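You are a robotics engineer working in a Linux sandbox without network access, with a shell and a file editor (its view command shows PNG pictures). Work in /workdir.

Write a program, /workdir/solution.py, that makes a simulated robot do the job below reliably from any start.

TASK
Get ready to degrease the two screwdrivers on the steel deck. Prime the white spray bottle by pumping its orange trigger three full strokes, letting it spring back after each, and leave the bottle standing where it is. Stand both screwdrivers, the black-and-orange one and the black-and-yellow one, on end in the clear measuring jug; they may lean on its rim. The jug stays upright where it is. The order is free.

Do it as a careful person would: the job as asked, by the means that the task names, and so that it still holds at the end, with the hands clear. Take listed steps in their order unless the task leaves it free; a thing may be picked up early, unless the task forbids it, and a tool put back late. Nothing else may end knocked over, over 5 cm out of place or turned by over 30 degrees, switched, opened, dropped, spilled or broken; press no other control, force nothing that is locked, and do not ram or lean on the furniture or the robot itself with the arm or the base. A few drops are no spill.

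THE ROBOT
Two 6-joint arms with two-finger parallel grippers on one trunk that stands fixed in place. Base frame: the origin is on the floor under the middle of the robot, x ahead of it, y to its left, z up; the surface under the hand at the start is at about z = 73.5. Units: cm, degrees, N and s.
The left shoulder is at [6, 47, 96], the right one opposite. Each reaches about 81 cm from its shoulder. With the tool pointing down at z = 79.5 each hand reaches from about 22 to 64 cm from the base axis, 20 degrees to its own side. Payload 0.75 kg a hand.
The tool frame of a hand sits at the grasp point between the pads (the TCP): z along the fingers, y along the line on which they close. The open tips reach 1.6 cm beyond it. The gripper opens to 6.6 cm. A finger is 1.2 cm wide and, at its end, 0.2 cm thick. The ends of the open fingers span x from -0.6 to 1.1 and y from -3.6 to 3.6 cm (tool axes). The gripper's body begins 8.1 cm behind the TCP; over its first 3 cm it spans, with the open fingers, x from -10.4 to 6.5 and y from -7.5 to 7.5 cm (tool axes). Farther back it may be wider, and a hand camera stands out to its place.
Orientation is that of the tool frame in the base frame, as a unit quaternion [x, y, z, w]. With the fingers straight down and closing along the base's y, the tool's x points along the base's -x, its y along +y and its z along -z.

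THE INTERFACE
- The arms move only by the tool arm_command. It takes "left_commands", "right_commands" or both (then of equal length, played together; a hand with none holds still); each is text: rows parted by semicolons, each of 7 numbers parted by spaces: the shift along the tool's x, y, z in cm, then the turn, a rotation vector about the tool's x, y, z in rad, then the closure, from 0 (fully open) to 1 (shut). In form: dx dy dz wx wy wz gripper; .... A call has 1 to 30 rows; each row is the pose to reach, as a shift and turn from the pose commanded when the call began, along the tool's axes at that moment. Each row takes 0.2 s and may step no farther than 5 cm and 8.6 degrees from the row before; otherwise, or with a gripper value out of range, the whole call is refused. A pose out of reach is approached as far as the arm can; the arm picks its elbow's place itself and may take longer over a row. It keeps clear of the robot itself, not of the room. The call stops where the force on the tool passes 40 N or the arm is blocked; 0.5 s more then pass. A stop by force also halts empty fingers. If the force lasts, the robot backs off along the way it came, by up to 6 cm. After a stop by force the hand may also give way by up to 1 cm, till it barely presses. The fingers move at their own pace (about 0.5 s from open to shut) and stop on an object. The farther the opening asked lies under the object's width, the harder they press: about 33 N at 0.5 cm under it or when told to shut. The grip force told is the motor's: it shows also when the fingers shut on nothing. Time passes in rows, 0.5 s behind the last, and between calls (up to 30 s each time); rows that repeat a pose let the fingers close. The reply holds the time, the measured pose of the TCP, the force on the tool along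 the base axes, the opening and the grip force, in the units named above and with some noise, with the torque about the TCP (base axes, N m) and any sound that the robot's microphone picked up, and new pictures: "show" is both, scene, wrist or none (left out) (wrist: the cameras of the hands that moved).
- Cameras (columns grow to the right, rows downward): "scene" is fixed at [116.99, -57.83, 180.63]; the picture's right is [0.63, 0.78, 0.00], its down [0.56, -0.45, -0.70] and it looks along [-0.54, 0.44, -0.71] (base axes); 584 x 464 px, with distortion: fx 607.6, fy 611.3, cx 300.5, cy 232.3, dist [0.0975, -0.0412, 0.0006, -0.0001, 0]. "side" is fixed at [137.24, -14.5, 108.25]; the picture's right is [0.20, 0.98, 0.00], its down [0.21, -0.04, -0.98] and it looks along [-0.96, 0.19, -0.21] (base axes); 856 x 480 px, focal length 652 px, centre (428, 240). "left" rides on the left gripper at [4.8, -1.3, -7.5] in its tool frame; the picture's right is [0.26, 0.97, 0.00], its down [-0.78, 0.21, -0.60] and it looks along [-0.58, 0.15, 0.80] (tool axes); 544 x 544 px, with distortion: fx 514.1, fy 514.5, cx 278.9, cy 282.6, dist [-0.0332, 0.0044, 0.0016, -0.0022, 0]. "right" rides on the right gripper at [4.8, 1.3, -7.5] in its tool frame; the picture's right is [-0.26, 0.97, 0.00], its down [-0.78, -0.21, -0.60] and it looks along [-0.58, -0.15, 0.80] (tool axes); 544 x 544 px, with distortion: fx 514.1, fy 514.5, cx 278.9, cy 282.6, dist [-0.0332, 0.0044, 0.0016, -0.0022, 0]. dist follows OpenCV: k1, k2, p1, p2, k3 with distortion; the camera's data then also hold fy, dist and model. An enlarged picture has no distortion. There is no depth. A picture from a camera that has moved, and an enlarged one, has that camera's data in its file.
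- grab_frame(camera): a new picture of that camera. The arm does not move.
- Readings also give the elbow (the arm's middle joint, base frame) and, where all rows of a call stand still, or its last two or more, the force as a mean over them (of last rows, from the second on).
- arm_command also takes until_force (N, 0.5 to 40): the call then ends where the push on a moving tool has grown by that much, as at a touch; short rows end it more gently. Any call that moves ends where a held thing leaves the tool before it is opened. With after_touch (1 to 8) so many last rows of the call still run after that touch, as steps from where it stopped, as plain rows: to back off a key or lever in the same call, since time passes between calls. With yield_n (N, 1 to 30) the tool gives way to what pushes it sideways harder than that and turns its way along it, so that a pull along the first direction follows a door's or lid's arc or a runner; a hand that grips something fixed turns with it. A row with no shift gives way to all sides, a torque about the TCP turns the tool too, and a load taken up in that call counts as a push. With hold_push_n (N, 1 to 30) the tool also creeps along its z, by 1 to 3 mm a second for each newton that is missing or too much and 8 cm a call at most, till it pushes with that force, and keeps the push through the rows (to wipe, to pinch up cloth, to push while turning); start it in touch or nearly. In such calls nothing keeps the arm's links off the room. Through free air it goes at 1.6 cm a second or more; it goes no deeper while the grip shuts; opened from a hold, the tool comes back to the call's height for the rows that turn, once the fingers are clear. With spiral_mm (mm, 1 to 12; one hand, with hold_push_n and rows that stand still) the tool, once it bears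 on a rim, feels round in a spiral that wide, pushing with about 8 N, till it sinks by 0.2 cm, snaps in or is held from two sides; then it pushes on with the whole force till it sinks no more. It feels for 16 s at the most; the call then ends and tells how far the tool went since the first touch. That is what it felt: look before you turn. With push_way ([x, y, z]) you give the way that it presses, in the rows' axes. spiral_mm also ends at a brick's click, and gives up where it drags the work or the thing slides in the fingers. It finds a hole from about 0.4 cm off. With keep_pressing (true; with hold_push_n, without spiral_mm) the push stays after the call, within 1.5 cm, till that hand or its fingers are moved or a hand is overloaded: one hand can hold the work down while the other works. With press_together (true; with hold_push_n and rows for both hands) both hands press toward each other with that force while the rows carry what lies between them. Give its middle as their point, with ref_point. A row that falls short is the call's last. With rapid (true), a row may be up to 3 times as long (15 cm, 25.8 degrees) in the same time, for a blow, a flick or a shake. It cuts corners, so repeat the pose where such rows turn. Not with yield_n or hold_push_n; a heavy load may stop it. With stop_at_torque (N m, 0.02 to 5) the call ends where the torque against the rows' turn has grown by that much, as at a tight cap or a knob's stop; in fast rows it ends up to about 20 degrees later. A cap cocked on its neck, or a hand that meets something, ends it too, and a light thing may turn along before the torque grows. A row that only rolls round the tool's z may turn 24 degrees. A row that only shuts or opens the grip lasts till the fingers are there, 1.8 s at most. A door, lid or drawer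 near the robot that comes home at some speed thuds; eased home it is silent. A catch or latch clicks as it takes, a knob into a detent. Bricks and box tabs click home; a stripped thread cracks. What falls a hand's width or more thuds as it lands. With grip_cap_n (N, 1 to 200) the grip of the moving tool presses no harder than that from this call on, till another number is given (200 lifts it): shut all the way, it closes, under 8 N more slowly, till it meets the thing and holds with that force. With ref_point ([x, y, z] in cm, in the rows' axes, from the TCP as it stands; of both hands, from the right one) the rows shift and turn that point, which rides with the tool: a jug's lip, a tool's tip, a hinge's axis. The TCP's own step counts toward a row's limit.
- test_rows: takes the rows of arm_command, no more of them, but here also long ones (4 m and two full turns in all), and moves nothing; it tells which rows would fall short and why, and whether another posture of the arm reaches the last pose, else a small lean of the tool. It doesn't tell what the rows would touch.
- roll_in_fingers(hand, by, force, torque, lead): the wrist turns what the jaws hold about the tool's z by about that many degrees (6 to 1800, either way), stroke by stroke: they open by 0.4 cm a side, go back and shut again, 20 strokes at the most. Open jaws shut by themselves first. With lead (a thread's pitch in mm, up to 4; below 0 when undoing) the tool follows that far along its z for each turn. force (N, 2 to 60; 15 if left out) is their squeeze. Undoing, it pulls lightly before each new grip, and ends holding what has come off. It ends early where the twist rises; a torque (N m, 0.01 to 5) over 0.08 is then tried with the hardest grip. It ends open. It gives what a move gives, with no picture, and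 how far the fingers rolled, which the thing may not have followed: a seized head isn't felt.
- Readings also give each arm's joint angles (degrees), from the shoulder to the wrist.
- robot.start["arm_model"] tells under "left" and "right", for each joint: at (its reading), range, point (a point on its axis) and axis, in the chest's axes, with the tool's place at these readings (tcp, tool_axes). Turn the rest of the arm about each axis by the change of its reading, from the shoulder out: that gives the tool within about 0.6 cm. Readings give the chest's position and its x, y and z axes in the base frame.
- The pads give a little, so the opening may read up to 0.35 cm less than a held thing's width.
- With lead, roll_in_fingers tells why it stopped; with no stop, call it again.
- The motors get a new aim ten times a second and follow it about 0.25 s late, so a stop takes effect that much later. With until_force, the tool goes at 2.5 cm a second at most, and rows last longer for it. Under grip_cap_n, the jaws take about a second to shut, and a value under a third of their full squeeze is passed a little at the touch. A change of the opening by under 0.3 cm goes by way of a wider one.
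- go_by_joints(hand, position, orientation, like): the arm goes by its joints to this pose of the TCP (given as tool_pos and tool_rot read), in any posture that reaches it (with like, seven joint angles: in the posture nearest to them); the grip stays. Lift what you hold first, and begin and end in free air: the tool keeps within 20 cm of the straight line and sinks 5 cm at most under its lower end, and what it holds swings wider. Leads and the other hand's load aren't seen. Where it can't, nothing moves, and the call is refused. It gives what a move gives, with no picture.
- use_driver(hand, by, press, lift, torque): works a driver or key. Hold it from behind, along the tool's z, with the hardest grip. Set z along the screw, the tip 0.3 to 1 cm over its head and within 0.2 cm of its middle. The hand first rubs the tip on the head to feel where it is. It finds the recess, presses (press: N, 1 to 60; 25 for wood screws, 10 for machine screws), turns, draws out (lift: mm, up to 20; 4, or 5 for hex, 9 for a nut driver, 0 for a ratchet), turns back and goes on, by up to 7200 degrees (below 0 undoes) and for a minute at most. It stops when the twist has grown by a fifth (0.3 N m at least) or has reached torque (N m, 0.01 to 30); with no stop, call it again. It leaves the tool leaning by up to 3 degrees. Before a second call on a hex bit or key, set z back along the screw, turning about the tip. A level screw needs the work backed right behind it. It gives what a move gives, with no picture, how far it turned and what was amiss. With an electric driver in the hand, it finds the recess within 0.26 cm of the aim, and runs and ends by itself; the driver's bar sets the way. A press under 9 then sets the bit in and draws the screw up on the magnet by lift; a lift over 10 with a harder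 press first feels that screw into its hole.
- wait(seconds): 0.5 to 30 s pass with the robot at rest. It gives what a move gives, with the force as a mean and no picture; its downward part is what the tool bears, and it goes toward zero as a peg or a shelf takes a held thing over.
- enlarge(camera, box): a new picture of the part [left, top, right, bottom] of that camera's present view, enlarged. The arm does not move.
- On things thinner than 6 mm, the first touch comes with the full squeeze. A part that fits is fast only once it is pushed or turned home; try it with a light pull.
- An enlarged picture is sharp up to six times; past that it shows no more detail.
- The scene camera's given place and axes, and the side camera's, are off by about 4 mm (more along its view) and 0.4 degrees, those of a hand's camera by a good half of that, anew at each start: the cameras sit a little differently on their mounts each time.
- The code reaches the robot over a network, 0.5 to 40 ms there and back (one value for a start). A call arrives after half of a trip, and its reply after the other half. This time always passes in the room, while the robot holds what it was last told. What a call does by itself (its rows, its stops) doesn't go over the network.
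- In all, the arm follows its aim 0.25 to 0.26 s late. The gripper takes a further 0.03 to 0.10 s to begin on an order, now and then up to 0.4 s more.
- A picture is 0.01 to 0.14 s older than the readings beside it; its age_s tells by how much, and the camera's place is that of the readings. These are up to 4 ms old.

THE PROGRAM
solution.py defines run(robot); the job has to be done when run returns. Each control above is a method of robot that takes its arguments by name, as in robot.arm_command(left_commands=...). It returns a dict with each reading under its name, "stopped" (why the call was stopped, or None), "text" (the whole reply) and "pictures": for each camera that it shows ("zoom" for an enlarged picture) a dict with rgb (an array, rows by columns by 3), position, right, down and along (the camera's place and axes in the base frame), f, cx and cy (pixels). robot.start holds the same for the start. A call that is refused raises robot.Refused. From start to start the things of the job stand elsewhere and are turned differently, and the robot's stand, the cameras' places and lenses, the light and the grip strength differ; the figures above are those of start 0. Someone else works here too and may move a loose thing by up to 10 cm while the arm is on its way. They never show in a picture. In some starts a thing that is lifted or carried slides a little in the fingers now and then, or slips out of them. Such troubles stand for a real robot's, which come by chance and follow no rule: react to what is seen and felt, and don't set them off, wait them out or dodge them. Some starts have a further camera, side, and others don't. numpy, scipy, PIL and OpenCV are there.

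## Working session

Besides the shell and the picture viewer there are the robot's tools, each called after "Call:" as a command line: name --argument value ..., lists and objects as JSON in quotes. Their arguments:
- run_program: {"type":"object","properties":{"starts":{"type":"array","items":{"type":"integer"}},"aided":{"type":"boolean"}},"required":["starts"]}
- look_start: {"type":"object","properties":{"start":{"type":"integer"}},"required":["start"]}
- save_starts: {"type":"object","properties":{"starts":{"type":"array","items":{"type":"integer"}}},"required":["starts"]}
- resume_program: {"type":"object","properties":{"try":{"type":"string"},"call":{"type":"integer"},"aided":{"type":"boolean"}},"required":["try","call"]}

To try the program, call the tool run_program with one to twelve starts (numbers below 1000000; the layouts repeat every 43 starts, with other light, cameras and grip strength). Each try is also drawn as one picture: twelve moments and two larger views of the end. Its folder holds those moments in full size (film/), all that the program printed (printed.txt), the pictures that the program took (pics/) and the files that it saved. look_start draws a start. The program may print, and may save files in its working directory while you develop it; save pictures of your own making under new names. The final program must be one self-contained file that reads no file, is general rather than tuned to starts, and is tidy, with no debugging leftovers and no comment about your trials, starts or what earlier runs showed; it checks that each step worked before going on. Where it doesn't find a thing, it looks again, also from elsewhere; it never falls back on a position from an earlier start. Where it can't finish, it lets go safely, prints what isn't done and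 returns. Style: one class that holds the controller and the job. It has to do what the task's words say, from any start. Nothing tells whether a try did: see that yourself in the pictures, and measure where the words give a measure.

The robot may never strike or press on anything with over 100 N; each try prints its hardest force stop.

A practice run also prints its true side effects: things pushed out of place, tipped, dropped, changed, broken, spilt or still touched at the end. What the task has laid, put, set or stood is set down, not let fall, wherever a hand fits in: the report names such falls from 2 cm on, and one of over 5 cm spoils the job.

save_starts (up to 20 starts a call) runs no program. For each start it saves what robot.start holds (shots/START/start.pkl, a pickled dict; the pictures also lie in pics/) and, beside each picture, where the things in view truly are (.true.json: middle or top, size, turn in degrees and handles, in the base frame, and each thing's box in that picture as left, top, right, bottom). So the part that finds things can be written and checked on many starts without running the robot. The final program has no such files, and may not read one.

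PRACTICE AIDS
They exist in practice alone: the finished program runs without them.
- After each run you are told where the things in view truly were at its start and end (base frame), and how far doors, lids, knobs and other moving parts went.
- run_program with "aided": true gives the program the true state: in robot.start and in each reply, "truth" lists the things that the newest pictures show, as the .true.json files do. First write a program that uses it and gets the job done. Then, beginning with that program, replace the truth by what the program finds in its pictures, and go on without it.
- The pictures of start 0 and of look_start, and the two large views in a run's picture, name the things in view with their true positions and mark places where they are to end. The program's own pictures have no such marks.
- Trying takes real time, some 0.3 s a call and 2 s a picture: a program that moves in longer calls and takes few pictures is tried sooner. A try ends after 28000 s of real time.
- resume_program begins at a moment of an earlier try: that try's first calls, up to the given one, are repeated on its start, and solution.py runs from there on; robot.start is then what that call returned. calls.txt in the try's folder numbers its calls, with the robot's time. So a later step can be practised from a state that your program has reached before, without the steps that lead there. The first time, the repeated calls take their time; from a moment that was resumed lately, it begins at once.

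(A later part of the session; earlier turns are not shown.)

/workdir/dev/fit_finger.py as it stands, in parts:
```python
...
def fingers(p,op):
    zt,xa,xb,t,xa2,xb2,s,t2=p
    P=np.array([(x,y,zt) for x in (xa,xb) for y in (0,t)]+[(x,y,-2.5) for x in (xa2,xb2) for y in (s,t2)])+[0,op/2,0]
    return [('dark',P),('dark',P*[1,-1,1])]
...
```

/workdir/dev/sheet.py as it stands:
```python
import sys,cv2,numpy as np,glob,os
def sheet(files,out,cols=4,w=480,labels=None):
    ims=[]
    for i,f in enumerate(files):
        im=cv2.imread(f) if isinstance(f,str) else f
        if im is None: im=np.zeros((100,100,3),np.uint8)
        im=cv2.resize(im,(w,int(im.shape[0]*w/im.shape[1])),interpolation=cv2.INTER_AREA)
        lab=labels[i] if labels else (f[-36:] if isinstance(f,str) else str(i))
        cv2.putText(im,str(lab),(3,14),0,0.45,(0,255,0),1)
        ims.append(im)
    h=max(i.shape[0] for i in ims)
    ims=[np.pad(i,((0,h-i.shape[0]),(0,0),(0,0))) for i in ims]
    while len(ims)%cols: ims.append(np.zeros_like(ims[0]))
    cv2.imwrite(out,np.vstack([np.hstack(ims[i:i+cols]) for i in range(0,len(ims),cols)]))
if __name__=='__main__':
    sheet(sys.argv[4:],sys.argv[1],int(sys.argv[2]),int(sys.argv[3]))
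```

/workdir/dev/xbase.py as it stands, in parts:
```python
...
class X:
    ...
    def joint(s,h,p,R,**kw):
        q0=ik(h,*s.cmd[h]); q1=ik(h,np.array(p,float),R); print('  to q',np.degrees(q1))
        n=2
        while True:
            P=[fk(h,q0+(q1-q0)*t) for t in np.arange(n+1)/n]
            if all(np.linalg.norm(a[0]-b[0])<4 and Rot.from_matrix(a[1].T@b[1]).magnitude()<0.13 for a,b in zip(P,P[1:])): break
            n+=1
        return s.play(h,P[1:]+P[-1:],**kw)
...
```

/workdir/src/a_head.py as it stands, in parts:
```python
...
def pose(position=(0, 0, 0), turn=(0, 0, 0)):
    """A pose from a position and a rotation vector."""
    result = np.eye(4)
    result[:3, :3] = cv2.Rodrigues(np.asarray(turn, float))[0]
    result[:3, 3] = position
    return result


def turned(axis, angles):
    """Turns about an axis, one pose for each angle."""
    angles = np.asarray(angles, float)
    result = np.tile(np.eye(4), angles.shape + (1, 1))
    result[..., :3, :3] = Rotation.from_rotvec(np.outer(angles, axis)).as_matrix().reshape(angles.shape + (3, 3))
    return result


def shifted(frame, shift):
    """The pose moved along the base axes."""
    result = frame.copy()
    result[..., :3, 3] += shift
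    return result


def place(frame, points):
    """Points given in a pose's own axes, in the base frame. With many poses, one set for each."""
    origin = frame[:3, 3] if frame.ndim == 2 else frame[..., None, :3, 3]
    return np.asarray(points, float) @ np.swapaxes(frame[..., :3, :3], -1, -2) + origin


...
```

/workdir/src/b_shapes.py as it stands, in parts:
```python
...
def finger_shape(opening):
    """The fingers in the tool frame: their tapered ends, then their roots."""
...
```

View /workdir/start0/pics/000_scene.png

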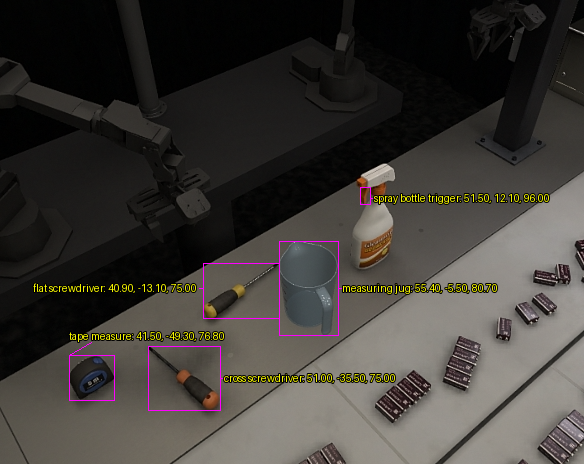

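```bash
cd /workdir && tail -n 40 solution.py; cat runs/004_start12/printed.txt | head -40; cat runs/005_start12/printed.txt | head -40; ls runs/004_start12 runs/004_start12/pics; python -c "
import pickle
d=pickle.load(open('shots/0/start.pkl','rb'))
print([k for k in d]); print(d['arm_model']['right']); print(d['text'][:1500])
"
```

```text
        n=2
        while True:
            P=[fk(h,q0+(q1-q0)*t) for t in np.arange(n+1)/n]
            if all(np.linalg.norm(a[0]-b[0])<4 and Rot.from_matrix(a[1].T@b[1]).magnitude()<0.13 for a,b in zip(P,P[1:])): break
            n+=1
        return s.play(h,P[1:]+P[-1:],**kw)
    def grip(s,h,g,n=5,**kw): return s.play(h,[s.cmd[h]]*n,grips=[g]*n,**kw)
    def zoom(s,cam,X,r,tag=''):
        p=s.r.start['pictures'][cam]; d=np.array(X)-p['position']; z=d@p['along']; k=p['f']/z
        u,v=p['cx']+k*(d@p['right']),p['cy']+k*(d@p['down'])
        H,W=p['rgb'].shape[:2]
        z=s.r.enlarge(camera=cam,box=[max(0,int(u-r*k)),max(0,int(v-r*k)),min(W,int(u+r*k)),min(H,int(v+r*k))]); s.rec(tag+cam,z); return z['pictures']['zoom']
    def save(s): pickle.dump(s.log,open('log.pkl','wb'))
def down(yaw): return Rz(yaw)@Ry(np.pi)
def run(robot):
    x=X(robot); h='right'
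    try:
        c=robot.start['pictures']['side']['position']
        P=np.array([42,-30,105.]); v=c-P; a=np.arctan2(v[1],v[0])
        x.joint(h,P,down(a),tag='front'); x.zoom('side',P+[0,0,14],20,'g')
        x.joint(h,P,down(a+np.pi/2),tag='sidev'); x.zoom('side',P+[0,0,14],20,'g'); x.zoom('side',P+[0,0,5],9,'g')
        x.grip(h,1,tag='shut'); x.joint(h,P,down(a),tag='front'); x.zoom('side',P+[0,0,5],9,'g')
        x.grip(h,0,tag='open'); x.zoom('side',P+[0,0,5],9,'g')
        for n in ['cross','flat']:
            t=x.T[n+' screwdriver']; hd=np.array(t['handles'][0]); yaw=np.radians(t['yaw'])
            if n=='cross': x.line(h,x.cmd[h][0]+[0,-15,0])
            for tilt in [0,0.5]:
                R=down(yaw)@Ry(-tilt)
                x.joint(h,hd-R[:,2]*18,R,show='wrist',tag=n+'18')
                x.line(h,hd-R[:,2]*10,show='wrist',tag=n+'10')
                x.line(h,hd-R[:,2]*5.5,show='wrist',tag=n+'5')
                x.line(h,hd-R[:,2]*18)
            x.line(h,x.cmd[h][0]+[0,0,10])
        x.joint(h,[40,-35,95],down(0),show='wrist',tag='f0')
        for g in [.25,.5,.75,1,0]: x.grip(h,g,show='wrist',tag='f')
        J=np.array(x.T['measuring jug']['centre']); J[2]=80
        for yaw,tilt in [(0.8,0.3),(0.8,0.6),(0.3,0.6)]:
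            R=down(yaw)@Ry(-tilt)
            x.joint(h,J-R[:,2]*27+R[:,0]*14,R,show='wrist',tag='jug')
    finally: x.save()
away t 2.4 pos [ 35.9   45.23 105.32] lag [ 0.11  0.23 -0.68] [ 0.57  0.69 -0.02] q [ -3.  -9. 102.  -0.  90.  -3.] open 6.61 0.0 F [5.1, 1.3, -6.7]
  to q [ -70.65   27.08  121.13  106.62   79.95 -149.68]
far t 8.2 pos [37.81 14.34 94.91] lag [0.31 0.14 0.41] [ 0.41 -0.65  0.41] q [ -70.   27.  121.  107.   80. -149.] open 6.61 0.0 F [1.4, -2.7, 4.8]
8 t 9.6 pos [43.44 14.4  94.53] lag [-0.06  0.2   0.03] [ 0.89 -0.65  0.24] q [ -62.   30.  116.  114.   75. -148.] open 6.61 0.1 F [-6.9, 10.1, 4.8]
4 t 10.7 pos [47.27 14.45 94.48] lag [-0.23  0.25 -0.02] [ 0.97 -0.49  0.16] q [ -57.   32.  111.  118.   71. -147.] open 6.61 0.0 F [-8.1, 9.2, 4.0]
[0, 0.3, 0] t 11.8 pos [47.53 14.65 94.55] lag [0.03 0.15 0.05] [ 1.05 -0.65  0.24] q [ -56.   32.  111.  118.   71. -147.] open 6.61 0.1 F [-3.1, 1.6, 3.1]
[0, 0.3, 0] t 12.7 pos [47.58 14.78 94.43] lag [ 0.08 -0.02 -0.07] [ 1.05 -0.65  0.08] q [ -56.   32.  111.  118.   71. -147.] open 6.61 0.0 F [1.7, -5.4, 1.7]
[0, 0.3, 0] t 13.6 pos [47.58 15.12 94.16] lag [ 0.08  0.02 -0.34] [ 1.22 -0.49  0.24] q [ -56.   32.  112.  119.   71. -148.] open 6.61 0.0 F [1.0, -4.0, 0.0]
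[0, -0.3, 0] t 14.6 pos [47.58 15.13 94.15] lag [ 0.08  0.33 -0.35] [ 1.22 -0.49  0.08] q [ -56.   32.  112.  119.   71. -148.] open 6.61 0.0 F [-2.8, 5.2, 1.7]
[0, -0.3, 0] t 15.5 pos [47.58 14.96 94.31] lag [ 0.08  0.46 -0.19] [ 1.22 -0.49  0.24] q [ -56.   32.  112.  118.   71. -147.] open 6.61 0.0 F [-5.7, 10.3, 3.9]
[0, -0.3, 0] t 16.5 pos [47.62 14.7  94.47] lag [ 0.12  0.5  -0.03] [ 0.97 -0.65  0.32] q [ -56.   32.  111.  118.   71. -147.] open 6.61 0.1 F [-6.0, 10.4, 5.5]
[0, 0, 0.3] t 17.4 pos [47.63 14.62 94.47] lag [ 0.13  0.42 -0.33] [ 1.3  -0.49  0.32] q [ -56.   32.  111.  118.   71. -147.] open 6.61 0.1 F [-6.0, 9.1, 3.0]
[0, 0, 0.3] t 18.3 pos [47.64 14.59 94.4 ] lag [ 0.14  0.39 -0.7 ] [ 1.62 -0.32  0.32] q [ -56.   32.  111.  118.   71. -146.] open 6.61 0.0 F [-2.4, 3.7, 0.5]
[0, 0, 0.3] t 19.3 pos [47.67 14.59 94.34] lag [ 0.17  0.39 -1.06] [1.94 0.   0.16] q [ -56.   32.  111.  118.   71. -146.] open 6.61 0.1 F [-1.2, 2.2, -4.5]
[0, 0, -0.3] t 20.2 pos [47.67 14.57 94.36] lag [ 0.17  0.37 -0.74] [1.86 0.   0.24] q [ -56.   32.  111.  118.   71. -146.] open 6.61 0.1 F [-4.9, 6.2, 0.4]
[0, 0, -0.3] t 21.2 pos [47.68 14.56 94.38] lag [ 0.18  0.36 -0.42] [ 1.38 -0.16  0.24] q [ -56.   32.  111.  118.   71. -146.] open 6.61 0.0 F [-3.4, 6.0, 4.4]
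[0, 0, -0.3] t 22.1 pos [47.68 14.54 94.28] lag [ 0.18  0.34 -0.22] [ 1.22 -0.16  0.24] q [ -56.   32.  111.  118.   71. -147.] open 6.61 0.0 F [-4.2, 8.6, 5.8]
back t 23.6 pos [37.89 14.25 93.08] lag [ 0.39  0.05 -1.42] [2.59 0.   0.16] q [ -70.   30.  121.  107.   80. -149.] open 6.61 0.0 F [5.5, -10.9, -10.0]
shut t 26.0 pos [37.83 14.3  93.11] lag [ 0.33  0.1  -1.39] [2.27 0.   0.16] q [ -70.   30.  121.  107.   80. -149.] open 0.02 23.7 F [5.0, -8.0, -9.4]
half t 27.7 pos [37.82 14.32 93.15] lag [ 0.32  0.12 -1.35] [ 2.27 -0.08  0.16] q [ -70.   30.  121.  107.   80. -149.] open 3.3 0.1 F [3.5, -6.4, -8.5]
.25 t 29.5 pos [37.79 14.33 93.2 ] lag [ 0.29  0.13 -1.3 ] [ 2.27 -0.16  0.32] q [ -70.   30.  121.  107.   80. -149.] open 4.89 0.1 F [3.8, -5.6, -7.2]
open t 31.2 pos [37.78 14.33 93.23] lag [ 0.28  0.13 -1.27] [ 2.27 -0.16  0.16] q [ -70.   29.  121.  107.   80. -149.] open 6.61 0.0 F [3.0, -10.1, -10.7]
  to q [-70.65  27.08 121.13 106.62  79.95  30.32]
farflip t 37.0 pos [37.69 14.44 93.27] lag [ 0.19  0.24 -1.23] [1.94 0.   0.32] q [-70.  29. 121. 107.  81.  30.] open 6.61 0.1 F [2.4, -6.8, -10.1]
8 t 38.3 pos [43.48 14.52 94.46] lag [-0.02  0.32 -0.04] [ 0.73 -0.32  0.24] q [-62.  30. 116. 114.  75.  32.] open 6.61 0.1 F [-6.7, 9.8, 4.9]
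4 t 39.5 pos [47.46 14.45 94.39] lag [-0.04  0.25 -0.11] [ 0.81 -0.16  0.32] q [-57.  32. 111. 118.  71.  33.] open 6.61 0.0 F [-7.9, 9.7, 4.4]
time_s: 39.5
left_tool_pos: [47.46, 14.45, 94.39]
left_tool_rot: [0.706, -0.003, 0.708, -0.007]
left_wrist_force: [-7.9, 9.7, 4.4]
left_ft_torque: [-0.09, -0.32, 0.35]
left_opening: 6.61
left_gripper_force: 0.0
left_joint angles: [56.7, 32.1, 0.0, 110.8, -117.6, 71.0, -33.1]
left_elbow: [17.95, 29.36, 118.4]
right_tool_pos: [37.43, -26.7, 100.91]
right_tool_rot: [0.001, 1.0, -0.002, -0.004]
right_wrist_force: [-0.3, 0.6, -0.3]
right_ft_torque: [0.01, -0.01, -0.05]
right_opening: 6.58
  to q [25.28  7.48 82.49  0.   90.02 -4.99]
front t 1.8 pos [ 41.7  -30.03 105.15] lag [-0.3  -0.03  0.15] [ 0.17 -0.19  0.12] q [25.  7. 83.  0. 90. -5.] open 6.58 0.1 F [-14.8, -5.2, -6.9]
  to q [ 25.28   7.48  82.49   0.    90.02 -94.99]
sidev t 5.2 pos [ 41.86 -30.01 105.22] lag [-0.14 -0.01  0.22] [ 0.4  -0.23 -0.01] q [ 25.   7.  83.   0.  90. -95.] open 6.58 0.1 F [-14.4, -6.0, -6.9]
shut t 7.2 pos [ 41.89 -30.   105.24] lag [-0.11 -0.    0.24] [ 0.4  -0.23 -0.01] q [ 25.   7.  83.   0.  90. -95.] open 0.0 23.1 F [-9.3, -4.6, -4.7]
  to q [25.28  7.48 82.49  0.   90.02 -4.99]
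front t 10.6 pos [ 41.94 -30.03 105.22] lag [-0.06 -0.03  0.22] [ 0.42 -0.24  0.48] q [25.  7. 83.  0. 90. -6.] open 0.0 23.2 F [-8.5, -2.7, -2.9]
open t 13.0 pos [ 41.97 -30.03 105.2 ] lag [-0.03 -0.03  0.2 ] [ 0.45 -0.35  0.48] q [25.  7. 83.  0. 90. -6.] open 6.62 0.1 F [6.3, 3.7, 4.8]
 t 15.1 pos [ 42.29 -45.05 104.42] lag [ 0.29 -0.05 -0.58] [0.65 1.12 0.01] q [  3.   2.  91.   1.  88. -28.] open 6.62 0.0 F [16.5, 2.1, 4.9]
  to q [ -4.08  23.74  81.9    0.    74.37 -95.08]
cross18 t 17.7 pos [ 52.07 -49.88  93.13] lag [-0.23  0.42  0.13] [ 0.65  0.33 -0.19] q [ -4.  23.  82.   1.  75. -95.] open 6.62 0.0 F [-16.3, 1.5, -0.7]
cross10 t 19.2 pos [ 52.54 -49.97  85.56] lag [0.24 0.33 0.56] [ 0.57 -0.56 -0.03] q [ -4.  29.  88.   1.  62. -95.] open 6.62 0.0 F [2.6, 1.3, 5.6]
cross5 t 20.4 pos [ 52.45 -49.98  81.01] lag [0.15 0.32 0.51] [ 0.57 -0.4  -0.19] q [ -4.  34.  90.   1.  56. -95.] open 6.62 0.1 F [2.9, -1.1, 5.4]
 t 22.1 pos [ 52.06 -50.15  91.29] lag [-0.24  0.15 -1.71] [ 0.79  2.11 -0.19] q [ -4.  26.  82.   1.  74. -95.] open 6.62 0.1 F [-0.8, 1.5, -8.7]
  to q [ -24.76   36.21   69.97   25.61   87.46 -120.03]
cross18 t 23.9 pos [ 52.38 -58.69  90.88] lag [-0.07  0.24  0.08] [ 0.51 -0.41 -0.02] q [ -25.   36.   71.   26.   87. -121.] open 6.62 0.1 F [-18.2, 9.5, -1.3]
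cross10 t 25.4 pos [ 52.5  -55.02  84.22] lag [0.12 0.07 0.44] [ 0.35 -0.41 -0.02] q [ -21.   38.   80.   28.   75. -122.] open 6.62 0.0 F [3.8, -1.3, 6.1]
cross5 t 26.6 pos [ 52.57 -52.88  80.25] lag [0.22 0.06 0.42] [ 0.35 -0.41 -0.02] q [ -18.   41.   83.   30.   69. -124.] open 6.62 0.0 F [2.6, -1.7, 5.7]
 t 28.5 pos [ 52.22 -58.54  88.74] lag [-0.23  0.39 -2.06] [1.69 1.9  0.15] q [ -25.   38.   70.   26.   87. -121.] open 6.62 0.0 F [-0.5, 1.4, -8.9]
 t 30.1 pos [ 52.42 -58.8   98.85] lag [-0.03  0.13 -1.95] [1.43 1.95 0.25] q [ -25.   35.   57.   27.  102. -113.] open 6.62 0.1 F [0.4, 0.9, -8.4]
  to q [ 42.17   9.92 102.71  -0.    67.37 115.17]
flat18 t 36.0 pos [ 34.89 -21.04  92.22] lag [ 0.19 -0.04 -0.78] [-0.95  0.84  0.09] q [ 42.  12. 102.   0.  68. 115.] open 6.62 0.2 F [13.1, 10.7, 0.0]
flat10 t 37.6 pos [ 35.01 -20.93  85.56] lag [0.31 0.07 0.56] [ 0.48 -0.5   0.09] q [ 42.  17. 109.   0.  54. 115.] open 6.62 0.0 F [1.1, 0.9, 6.3]
flat5 t 38.7 pos [ 34.98 -20.88  81.1 ] lag [0.28 0.12 0.6 ] [ 0.42 -0.59 -0.01] q [ 42.  22. 111.   0.  46. 115.] open 6.62 0.1 F [2.7, 1.3, 6.2]
 t 40.5 pos [ 34.6  -21.18  91.87] lag [-0.1  -0.18 -1.13] [-1.06  1.07  0.09] q [ 42.  11. 103.   0.  67. 115.] open 6.62 0.1 F [0.4, 0.2, -9.4]
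  to q [ 61.7   32.11  77.18 -19.93  91.62 137.84]
flat18 t 42.2 pos [ 32.35 -12.86  90.97] lag [ 0.17 -0.11  0.17] [ 0.23 -0.5   0.01] q [ 62.  32.  78. -20.  91. 138.] open 6.62 0.1 F [-7.7, -17.0, -1.8]
flat10 t 43.8 pos [ 33.36 -16.06  84.34] lag [0.06 0.36 0.56] [ 0.46 -0.8   0.01] q [ 59.  33.  89. -22.  78. 140.] open 6.62 0.0 F [1.0, 3.2, 5.8]
flat5 t 44.9 pos [ 34.18 -18.09  80.35] lag [0.25 0.39 0.52] [ 0.46 -0.66 -0.12] q [ 56.  36.  94. -23.  71. 141.] open 6.62 0.1 F [0.6, 3.7, 4.7]
 t 46.9 pos [ 32.32 -12.96  89.46] lag [ 0.14 -0.21 -1.34] [-1.92  0.51 -0.08] q [ 62.  34.  77. -20.  92. 138.] open 6.62 0.1 F [2.2, 0.7, -7.6]
 t 48.4 pos [ 32.19 -12.76  99.26] lag [ 0.01 -0.01 -1.54] [-1.88  0.76 -0.14] q [ 62.  30.  65. -21. 107. 132.] open 6.62 0.1 F [0.2, -1.0, -7.8]
  to q [ 19.44   3.88 106.71  -0.    69.41  19.44]
f0 t 51.8 pos [ 40.04 -34.82  94.43] lag [ 0.04  0.18 -0.57] [-0.23  1.03  0.23] q [ 20.   5. 106.   0.  70.  19.] open 6.62 0.1 F [14.9, 5.6, 1.4]
f t 53.5 pos [ 40.05 -34.83  94.42] lag [ 0.05  0.17 -0.58] [-0.23  0.92  0.23] q [ 20.   5. 106.   0.  70.  19.] open 4.98 0.0 F [13.8, 4.8, 0.1]
f t 55.3 pos [ 40.06 -34.85  94.42] lag [ 0.06  0.15 -0.58] [-0.23  0.8   0.23] q [ 20.   5. 106.   0.  69.  19.] open 3.28 0.0 F [14.9, 4.6, 0.5]
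f t 57.0 pos [ 40.06 -34.89  94.44] lag [ 0.06  0.11 -0.56] [-0.23  0.8   0.34] q [ 20.   5. 106.   0.  70.  19.] open 1.7 0.0 F [6.4, 4.3, -3.2]
f t 58.8 pos [ 40.05 -34.88  94.46] lag [ 0.05  0.12 -0.54] [-0.11  0.8  -0.  ] q [ 20.   5. 106.   0.  70.  19.] open 0.0 24.7 F [4.6, 2.5, -4.9]
f t 61.1 pos [ 40.05 -34.88  94.47] lag [ 0.05  0.12 -0.53] [-0.11  0.8  -0.  ] q [ 20.   5. 106.   0.  70.  19.] open 6.61 0.1 F [1.1, 0.3, 0.9]
  to q [ 32.31   1.99  97.66   4.42  63.68 -14.91]
jug t 63.3 pos [ 40.89 -23.35 100.36] lag [-0.13 -0.13 -1.3 ] [-1.28  1.57 -0.22] q [ 32.   3.  98.   4.  64. -15.] open 6.61 0.0 F [1.9, 0.9, -5.8]
runs/004_start12:
calls.txt
film
film.png
log.pkl
pics
printed.txt
solution.py

runs/004_start12/pics:
000_left.json
000_left.png
000_right.json
000_right.png
000_scene.json
000_scene.png
000_side.json
000_side.png
002_left.json
002_left.png
004_zoom.json
004_zoom.png
005_left.json
005_left.png
006_left.json
006_left.png
007_zoom.json
007_zoom.png
008_zoom.json
008_zoom.png
024_left.json
024_left.png
026_left.json
026_left.png
030_left.json
030_left.png
032_left.json
032_left.png
033_left.json
033_left.png
034_zoom.json
034_zoom.png
035_zoom.json
035_zoom.png
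['stopped', 'text', 'time_s', 'left_tool_pos', 'left_tool_rot', 'left_wrist_force', 'left_ft_torque', 'left_opening', 'left_gripper_force', 'left_joint angles', 'left_elbow', 'right_tool_pos', 'right_tool_rot', 'right_wrist_force', 'right_ft_torque', 'right_opening', 'right_gripper_force', 'right_joint angles', 'right_elbow', 'chest position', 'chest axes', 'pictures', 'arm_model']
{'at': [34.11, 7.98, 0.0, 93.73, -0.03, 78.9, 33.92], 'range': [[-175.0, 175.0], [-104.0, 70.0], [0.0, 0.0], [2.0, 178.0], [-175.0, 175.0], [-105.0, 126.0], [-175.0, 175.0]], 'point': [[6.0, -47.0, -4.8], [6.0, -47.0, 0.0], [6.0, -47.0, 0.0], [14.33, -41.36, 28.88], [30.55, -30.38, 24.83], [38.65, -24.89, 22.8], [38.56, -24.95, 12.32]], 'axis': [[0.0, 0.0, 1.0], [-0.5607, 0.828, 0.0], [0.0, 0.0, 0.0], [-0.5607, 0.828, 0.0], [0.8108, 0.5491, -0.2029], [-0.5608, 0.8279, -0.0005], [-0.0085, -0.0063, -0.9999]], 'slides': [False, False, False, False, False, False, False], 'tcp': [38.49, -25.01, 2.82], 'tool_axes': [[-1.0, -0.0026, 0.0078], [-0.0026, 1.0, -0.0063], [-0.0077, -0.0063, -1.0]]}
time_s: 0.0
left_tool_pos: [36.87, 66.13, 102.8]
left_tool_rot: [-0.001, 1.0, -0.009, -0.015]
left_wrist_force: [-0.4, 0.2, 0.1]
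left_ft_torque: [-0.01, 0.03, 0.01]
left_opening: 6.61
left_gripper_force: 0.1
left_joint angles: [-31.8, 2.3, 0.0, 93.3, 0.0, 86.3, -31.7]
left_elbow: [12.24, 50.9, 125.72]
right_tool_pos: [38.48, -25.02, 98.83]
right_tool_rot: [-0.001, 1.0, -0.003, -0.003]
right_wrist_force: [-0.3, -0.3, -0.1]
right_ft_torque: [-0.07, -0.03, 0.0]
right_opening: 6.57
right_gripper_force: 0.1
right_joint angles: [34.1, 8.0, 0.0, 93.7, 0.0, 78.9, 33.9]
right_elbow: [14.34, -41.27, 125.07]
chest position: [0.0, -0.0, 96.0]
chest axes: [[1.0, 0.0, 0.0], [0.0, 1.0, 0.0], [0.0, 0.0, 1.0]]
```

```bash
cd /workdir && python dev/sheet.py v/s1.png 3 520 runs/004_start12/pics/030_left.png runs/004_start12/pics/032_left.png runs/004_start12/pics/033_left.png runs/004_start12/pics/034_zoom.png runs/004_start12/pics/035_zoom.png runs/004_start12/pics/008_zoom.png; python - <<'E'
import json,glob
for f in glob.glob('/workdir/shots/12/pics/*scene.true.json'):
    for t in json.load(open(f))['things']: print(t)
E
```

```text
{'name': 'spray bottle trigger', 'centre': [51.5, 12.1, 96.0], 'handles': [[51.5, 11.4, 95.5]], 'moves': 'turns', 'axis': [1.0, 0.0, 0.0], 'pivot': [51.5, 12.5, 98.3], 'now': -0.0, 'shut_open': [0.0, 20.0], 'box': [352, 203, 361, 221]}
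{'name': 'cross screwdriver', 'centre': [52.2, -44.7, 75.0], 'size': [20.4, 3.4, 3.1], 'yaw': 91.0, 'tilt': 0, 'foot_top_z': [73.5, 76.6], 'handles': [[52.3, -50.3, 75.0]], 'box': [74, 307, 169, 326]}
{'name': 'flat screwdriver', 'centre': [36.5, -26.8, 75.0], 'size': [21.4, 3.4, 3.1], 'yaw': -73.0, 'tilt': 0, 'foot_top_z': [73.5, 76.6], 'handles': [[34.7, -21.0, 75.0]], 'box': [163, 244, 238, 276]}
{'name': 'tape measure', 'centre': [41.5, -49.1, 76.8], 'size': [7.2, 3.2, 6.7], 'yaw': 90.0, 'tilt': 1, 'foot_top_z': [73.5, 80.2], 'box': [94, 264, 129, 294]}
{'name': 'measuring jug', 'centre': [55.9, -7.9, 80.7], 'size': [17.3, 12.0, 14.5], 'yaw': -141.0, 'tilt': 0, 'foot_top_z': [73.5, 88.0], 'handles': [[49.7, -13.0, 81.5]], 'box': [248, 246, 307, 323]}
```

View /workdir/v/s1.png

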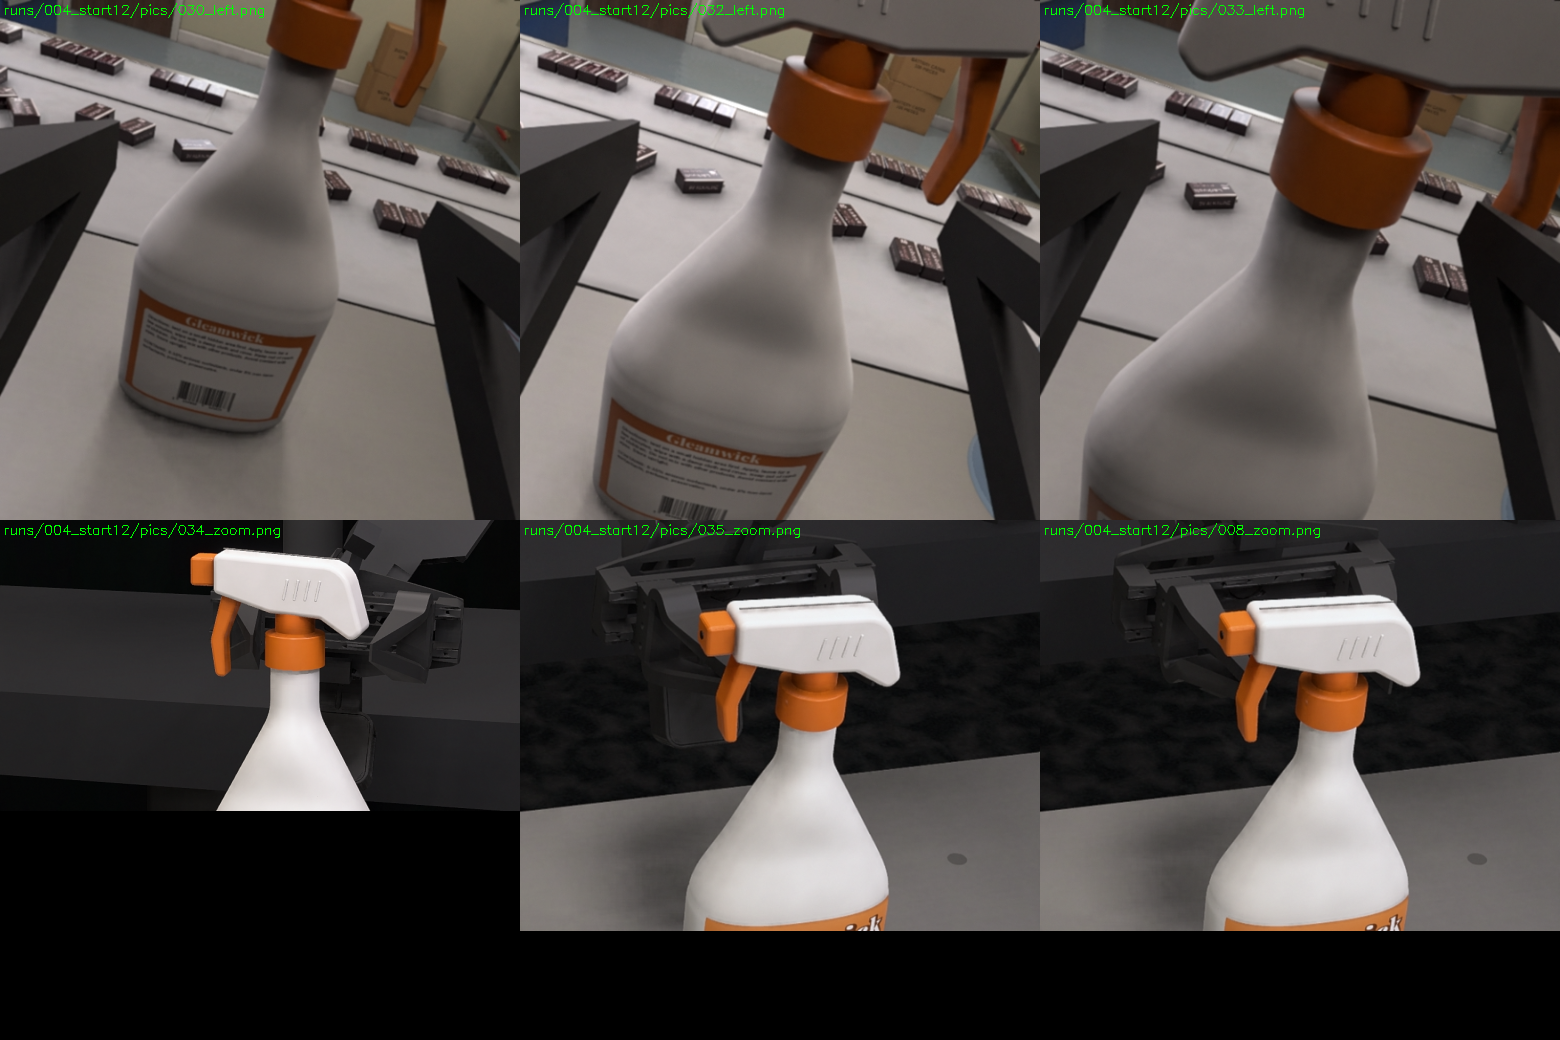

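```bash
cd /workdir && cat > src/d_arm.py <<'E'
# ---------------------------------------------------------------- arms

HANDS = ('left', 'right')
SIDE = {'left': 1, 'right': -1}
SHOULDER = {hand: np.array([6.0, 47 * SIDE[hand], 96]) for hand in HANDS}
READING_SIGN = {'left': np.array([-1, 1, 1, -1, 1, -1]), 'right': np.ones(6)}
UPPER_ARM, FOREARM, HAND_LENGTH, WIDEST = np.array([5.955, 0, 30]), 30.0, 19.98, 6.6
# The joints' ranges, less the straight elbow and the straight wrist, near which the tool is hard to steer.
LOWEST, HIGHEST = rad([[-175, -104, 20, -175, 10, -175], [175, 70, 172, 175, 126, 175]])
# About how far the hand's farthest part moves for each radian of a joint.
LEVER = np.array([50, 45, 38, 20, 24, 14])


def links(hand, joints):
    """The poses of the elbow, the wrist and the tool."""
    angle = np.moveaxis(np.asarray(joints, float), -1, 0)
    elbow = pose(SHOULDER[hand]) @ turned(Z, angle[0]) @ turned(Y, angle[1]) @ pose(UPPER_ARM)
    wrist = elbow @ turned(Y, angle[2]) @ pose(FOREARM * Z)
    return elbow, wrist, wrist @ turned(Z, angle[3]) @ turned(Y, angle[4]) @ turned(Z, angle[5]) @ pose(HAND_LENGTH * Z)


def joints_for(hand, frames):
    """The joint angles for tool poses. A pose out of reach gets a straight elbow, which is out of range."""
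    x, y, z = np.moveaxis(frames[..., :3, 3] - HAND_LENGTH * frames[..., :3, 2] - SHOULDER[hand], -1, 0)
    upper, crank = np.linalg.norm(UPPER_ARM), np.arctan2(UPPER_ARM[0], UPPER_ARM[2])
    bend = np.arccos(np.clip((x * x + y * y + z * z - upper ** 2 - FOREARM ** 2) / (2 * upper * FOREARM), -1, 1))
    swing = np.arctan2(y, x)
    lift = np.arctan2(np.hypot(x, y), z) - np.arctan2(FOREARM * np.sin(bend), upper + FOREARM * np.cos(bend)) - crank
    rest = turned(Y, -lift - bend - crank) @ turned(Z, -swing) @ frames
    return np.stack([swing, lift, bend + crank, np.arctan2(rest[..., 1, 2], rest[..., 0, 2]),
                     np.arccos(np.clip(rest[..., 2, 2], -1, 1)), np.arctan2(rest[..., 2, 1], -rest[..., 2, 0])], -1)


def leeway(joints):
    """How far the nearest joint is from the end of its range."""
    return np.minimum(joints - LOWEST, HIGHEST - joints).min(-1)


def sweep(corners, step):
    """Joint angles along straight legs through the corners, about step (cm) apart."""
    legs = [np.linspace(first, second, int(np.linalg.norm((second - first) * LEVER) / step) + 2)[1:]
            for first, second in zip(corners, corners[1:])]
    return np.vstack([corners[0]] + legs)


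def finger_balls(opening):
    """Balls (x, y, z, radius) in the tool frame that fill the fingers."""
    one = [(0.33, 0.15, 1.1, 0.55), (0.2, 0.45, 0, 0.9), (0.1, 0.85, -1.4, 1.25), (0.7, 1.3, -3, 1.25),
           (-0.7, 1.3, -3, 1.25), (1.4, 1.6, -5, 1.5), (-1.4, 1.6, -5, 1.5), (0, 1.6, -6.5, 1.9)]
    return np.array([(x, side * (y + opening / 2), z, radius) for x, y, z, radius in one for side in (1, -1)])


def hand_balls(hand):
    """The same for the rest of the hand: rail, plate, camera, motor housing, body and wrist."""
    return np.array([(0, y, -8.5, 2.3) for y in (-6, -3, 0, 3, 6)]
                    + [(x, y, -8.5, 1.8) for x in (-2.2, 2.2) for y in (-3.5, 0, 3.5)]
                    + [(5.3, -1.3 * SIDE[hand], -8.4, 2.0), (3.5, 0, -10.5, 2.0), (-5.5, 0, -11.3, 2.7)]
                    + [(x, y, -11.3, 2.5) for x in (-7, -9.2) for y in (-1, 1)]
                    + [(-0.5, 0, z, 3.6) for z in (-12, -15, -18, -21)])


def driver_balls(name, in_hand):
    """The same for a screwdriver that has this pose in the tool frame."""
    stations = np.array([(x, 1.7) for x in (-3.2, -1.5, 0.3, 2)] + [(x, 1.4) for x in (3.5, 4.8)]
                        + [(x, 0.4) for x in np.linspace(6.5, REACH[name] - 0.4, 7)])
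    return np.column_stack([place(in_hand, np.outer(stations[:, 0], X)), stations[:, 1]])


def arm_balls(hand, joints, carried):
    """The centres, in the base frame, and the radii of the balls that the tool carries and those of the arm."""
    elbow, _, tool = links(hand, joints)
    upper = SHOULDER[hand] + np.linspace(0.2, 1, 5)[:, None] * (elbow[..., None, :3, 3] - SHOULDER[hand])
    lower = place(elbow @ turned(Y, np.asarray(joints)[..., 2]), np.outer(np.linspace(5, 26, 6), Z))
    return (np.concatenate([place(tool, carried[:, :3]), lower, upper], -2),
            np.concatenate([carried[:, 3], np.full(6, 3.8), np.full(5, 5.0)]))


def clearance(centres, radii, tree, floor=DECK, most=6.0):
    """For each set of balls, its least distance from the points in the tree, the deck, the robot's own stand
    and the post at the deck's left end."""
    x, y, z = np.moveaxis(centres, -1, 0)
    room = np.minimum.reduce([z - floor, np.maximum(x - 19, z - 88), np.maximum(30 - x, 66 - y), np.hypot(x, y) - 6,
                              tree.query(centres, distance_upper_bound=most + radii.max())[0]])
    return np.minimum((room - radii).min(-1), most)


def blocked_view(eye, points, centres, radii):
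    """For each set of balls and its points, the share of the points that the balls hide from the eye."""
    rays = points - eye
    length = np.linalg.norm(rays, axis=-1)[..., None]
    along = (rays / length) @ np.swapaxes(centres - eye, -1, -2)
    aside = ((centres - eye) ** 2).sum(-1)[..., None, :] - along ** 2
    return ((aside < radii ** 2) & (along < length)).any(-1).mean(-1)


def grip_on(way, tilt, roll, station, opening):
    """The tool's pose in the frame of a lying screwdriver, with the fingertips just above the deck.

    The tool's x points to the tip (way 1) or the butt (way -1), and the fingers lean toward the tip by tilt.
    """
    grip = pose(turn=roll * X) @ pose(turn=(np.pi - tilt) * Y) @ pose(turn=(way > 0) * np.pi * Z)
    tips = place(grip, np.vstack([points for _, points in finger_shape(opening)]))
    rise = max(0.55 - 1.52 - tips[:, 2].min(), 0) / grip[2, 2]
    return shifted(grip, station * X + rise * grip[:3, 2] - (rise + 0.8) * grip[0, 2] * X)
E
python - <<'E'
import json,glob,pickle,numpy as np
for s in [0,1,2,3,4,5,7,8,9,12,21,24,30]:
    d=pickle.load(open(f'/workdir/shots/{s}/start.pkl','rb'))
    T={t['name']:t for f in glob.glob(f'/workdir/shots/{s}/pics/*.true.json') for t in json.load(open(f))['things']}
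    print(s,T['measuring jug']['foot_top_z'],d['chest position'],d['left_tool_pos'],d['right_tool_pos'],np.round(d['pictures']['scene']['position']),'side' in d['pictures'])
E
```

```text
0 [73.5, 88.0] [0.0, -0.0, 96.0] [36.87, 66.13, 102.8] [38.48, -25.02, 98.83] [117. -58. 181.] True
1 [73.5, 88.0] [0.01, -0.0, 96.01] [30.78, 57.14, 108.74] [38.0, -32.93, 99.88] [ 93. -48. 167.] True
2 [73.5, 88.0] [0.0, -0.02, 96.01] [36.38, 67.06, 103.96] [47.67, -36.7, 98.78] [ 97. -25. 160.] True
3 [73.5, 88.0] [0.01, 0.02, 96.01] [34.35, 69.78, 103.0] [39.77, -23.98, 95.78] [ 64. -53. 171.] True
4 [73.5, 88.0] [0.0, -0.01, 95.99] [30.37, 57.76, 104.63] [33.33, -25.31, 103.9] [ 97. -47. 164.] True
5 [73.5, 88.0] [0.01, 0.02, 95.99] [35.19, 68.53, 99.75] [43.68, -30.88, 97.51] [123. -20. 191.] True
7 [73.5, 88.0] [0.02, 0.0, 96.02] [38.64, 63.06, 105.19] [41.27, -33.67, 101.63] [117.  25. 151.] True
8 [73.5, 88.0] [-0.01, -0.0, 95.99] [28.79, 60.64, 100.92] [35.72, -27.93, 101.21] [ 96. -42. 148.] True
9 [73.5, 88.0] [0.01, -0.02, 95.99] [31.59, 72.47, 95.23] [33.7, -10.82, 104.08] [118. -18. 199.] True
12 [73.5, 88.0] [-0.01, 0.0, 96.01] [38.79, 62.45, 101.11] [37.43, -26.68, 100.88] [127. -16. 147.] True
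21 [73.5, 88.0] [0.0, 0.0, 96.01] [39.59, 60.45, 98.21] [33.9, -32.27, 99.62] [-32. -28. 158.] True
24 [73.5, 88.0] [0.0, -0.01, 96.0] [32.79, 71.31, 97.54] [31.96, -15.12, 104.41] [  3.  77. 168.] True
30 [73.5, 88.0] [-0.02, -0.0, 95.99] [36.59, 65.87, 98.32] [38.13, -16.99, 96.36] [ 97. -23. 148.] True
```

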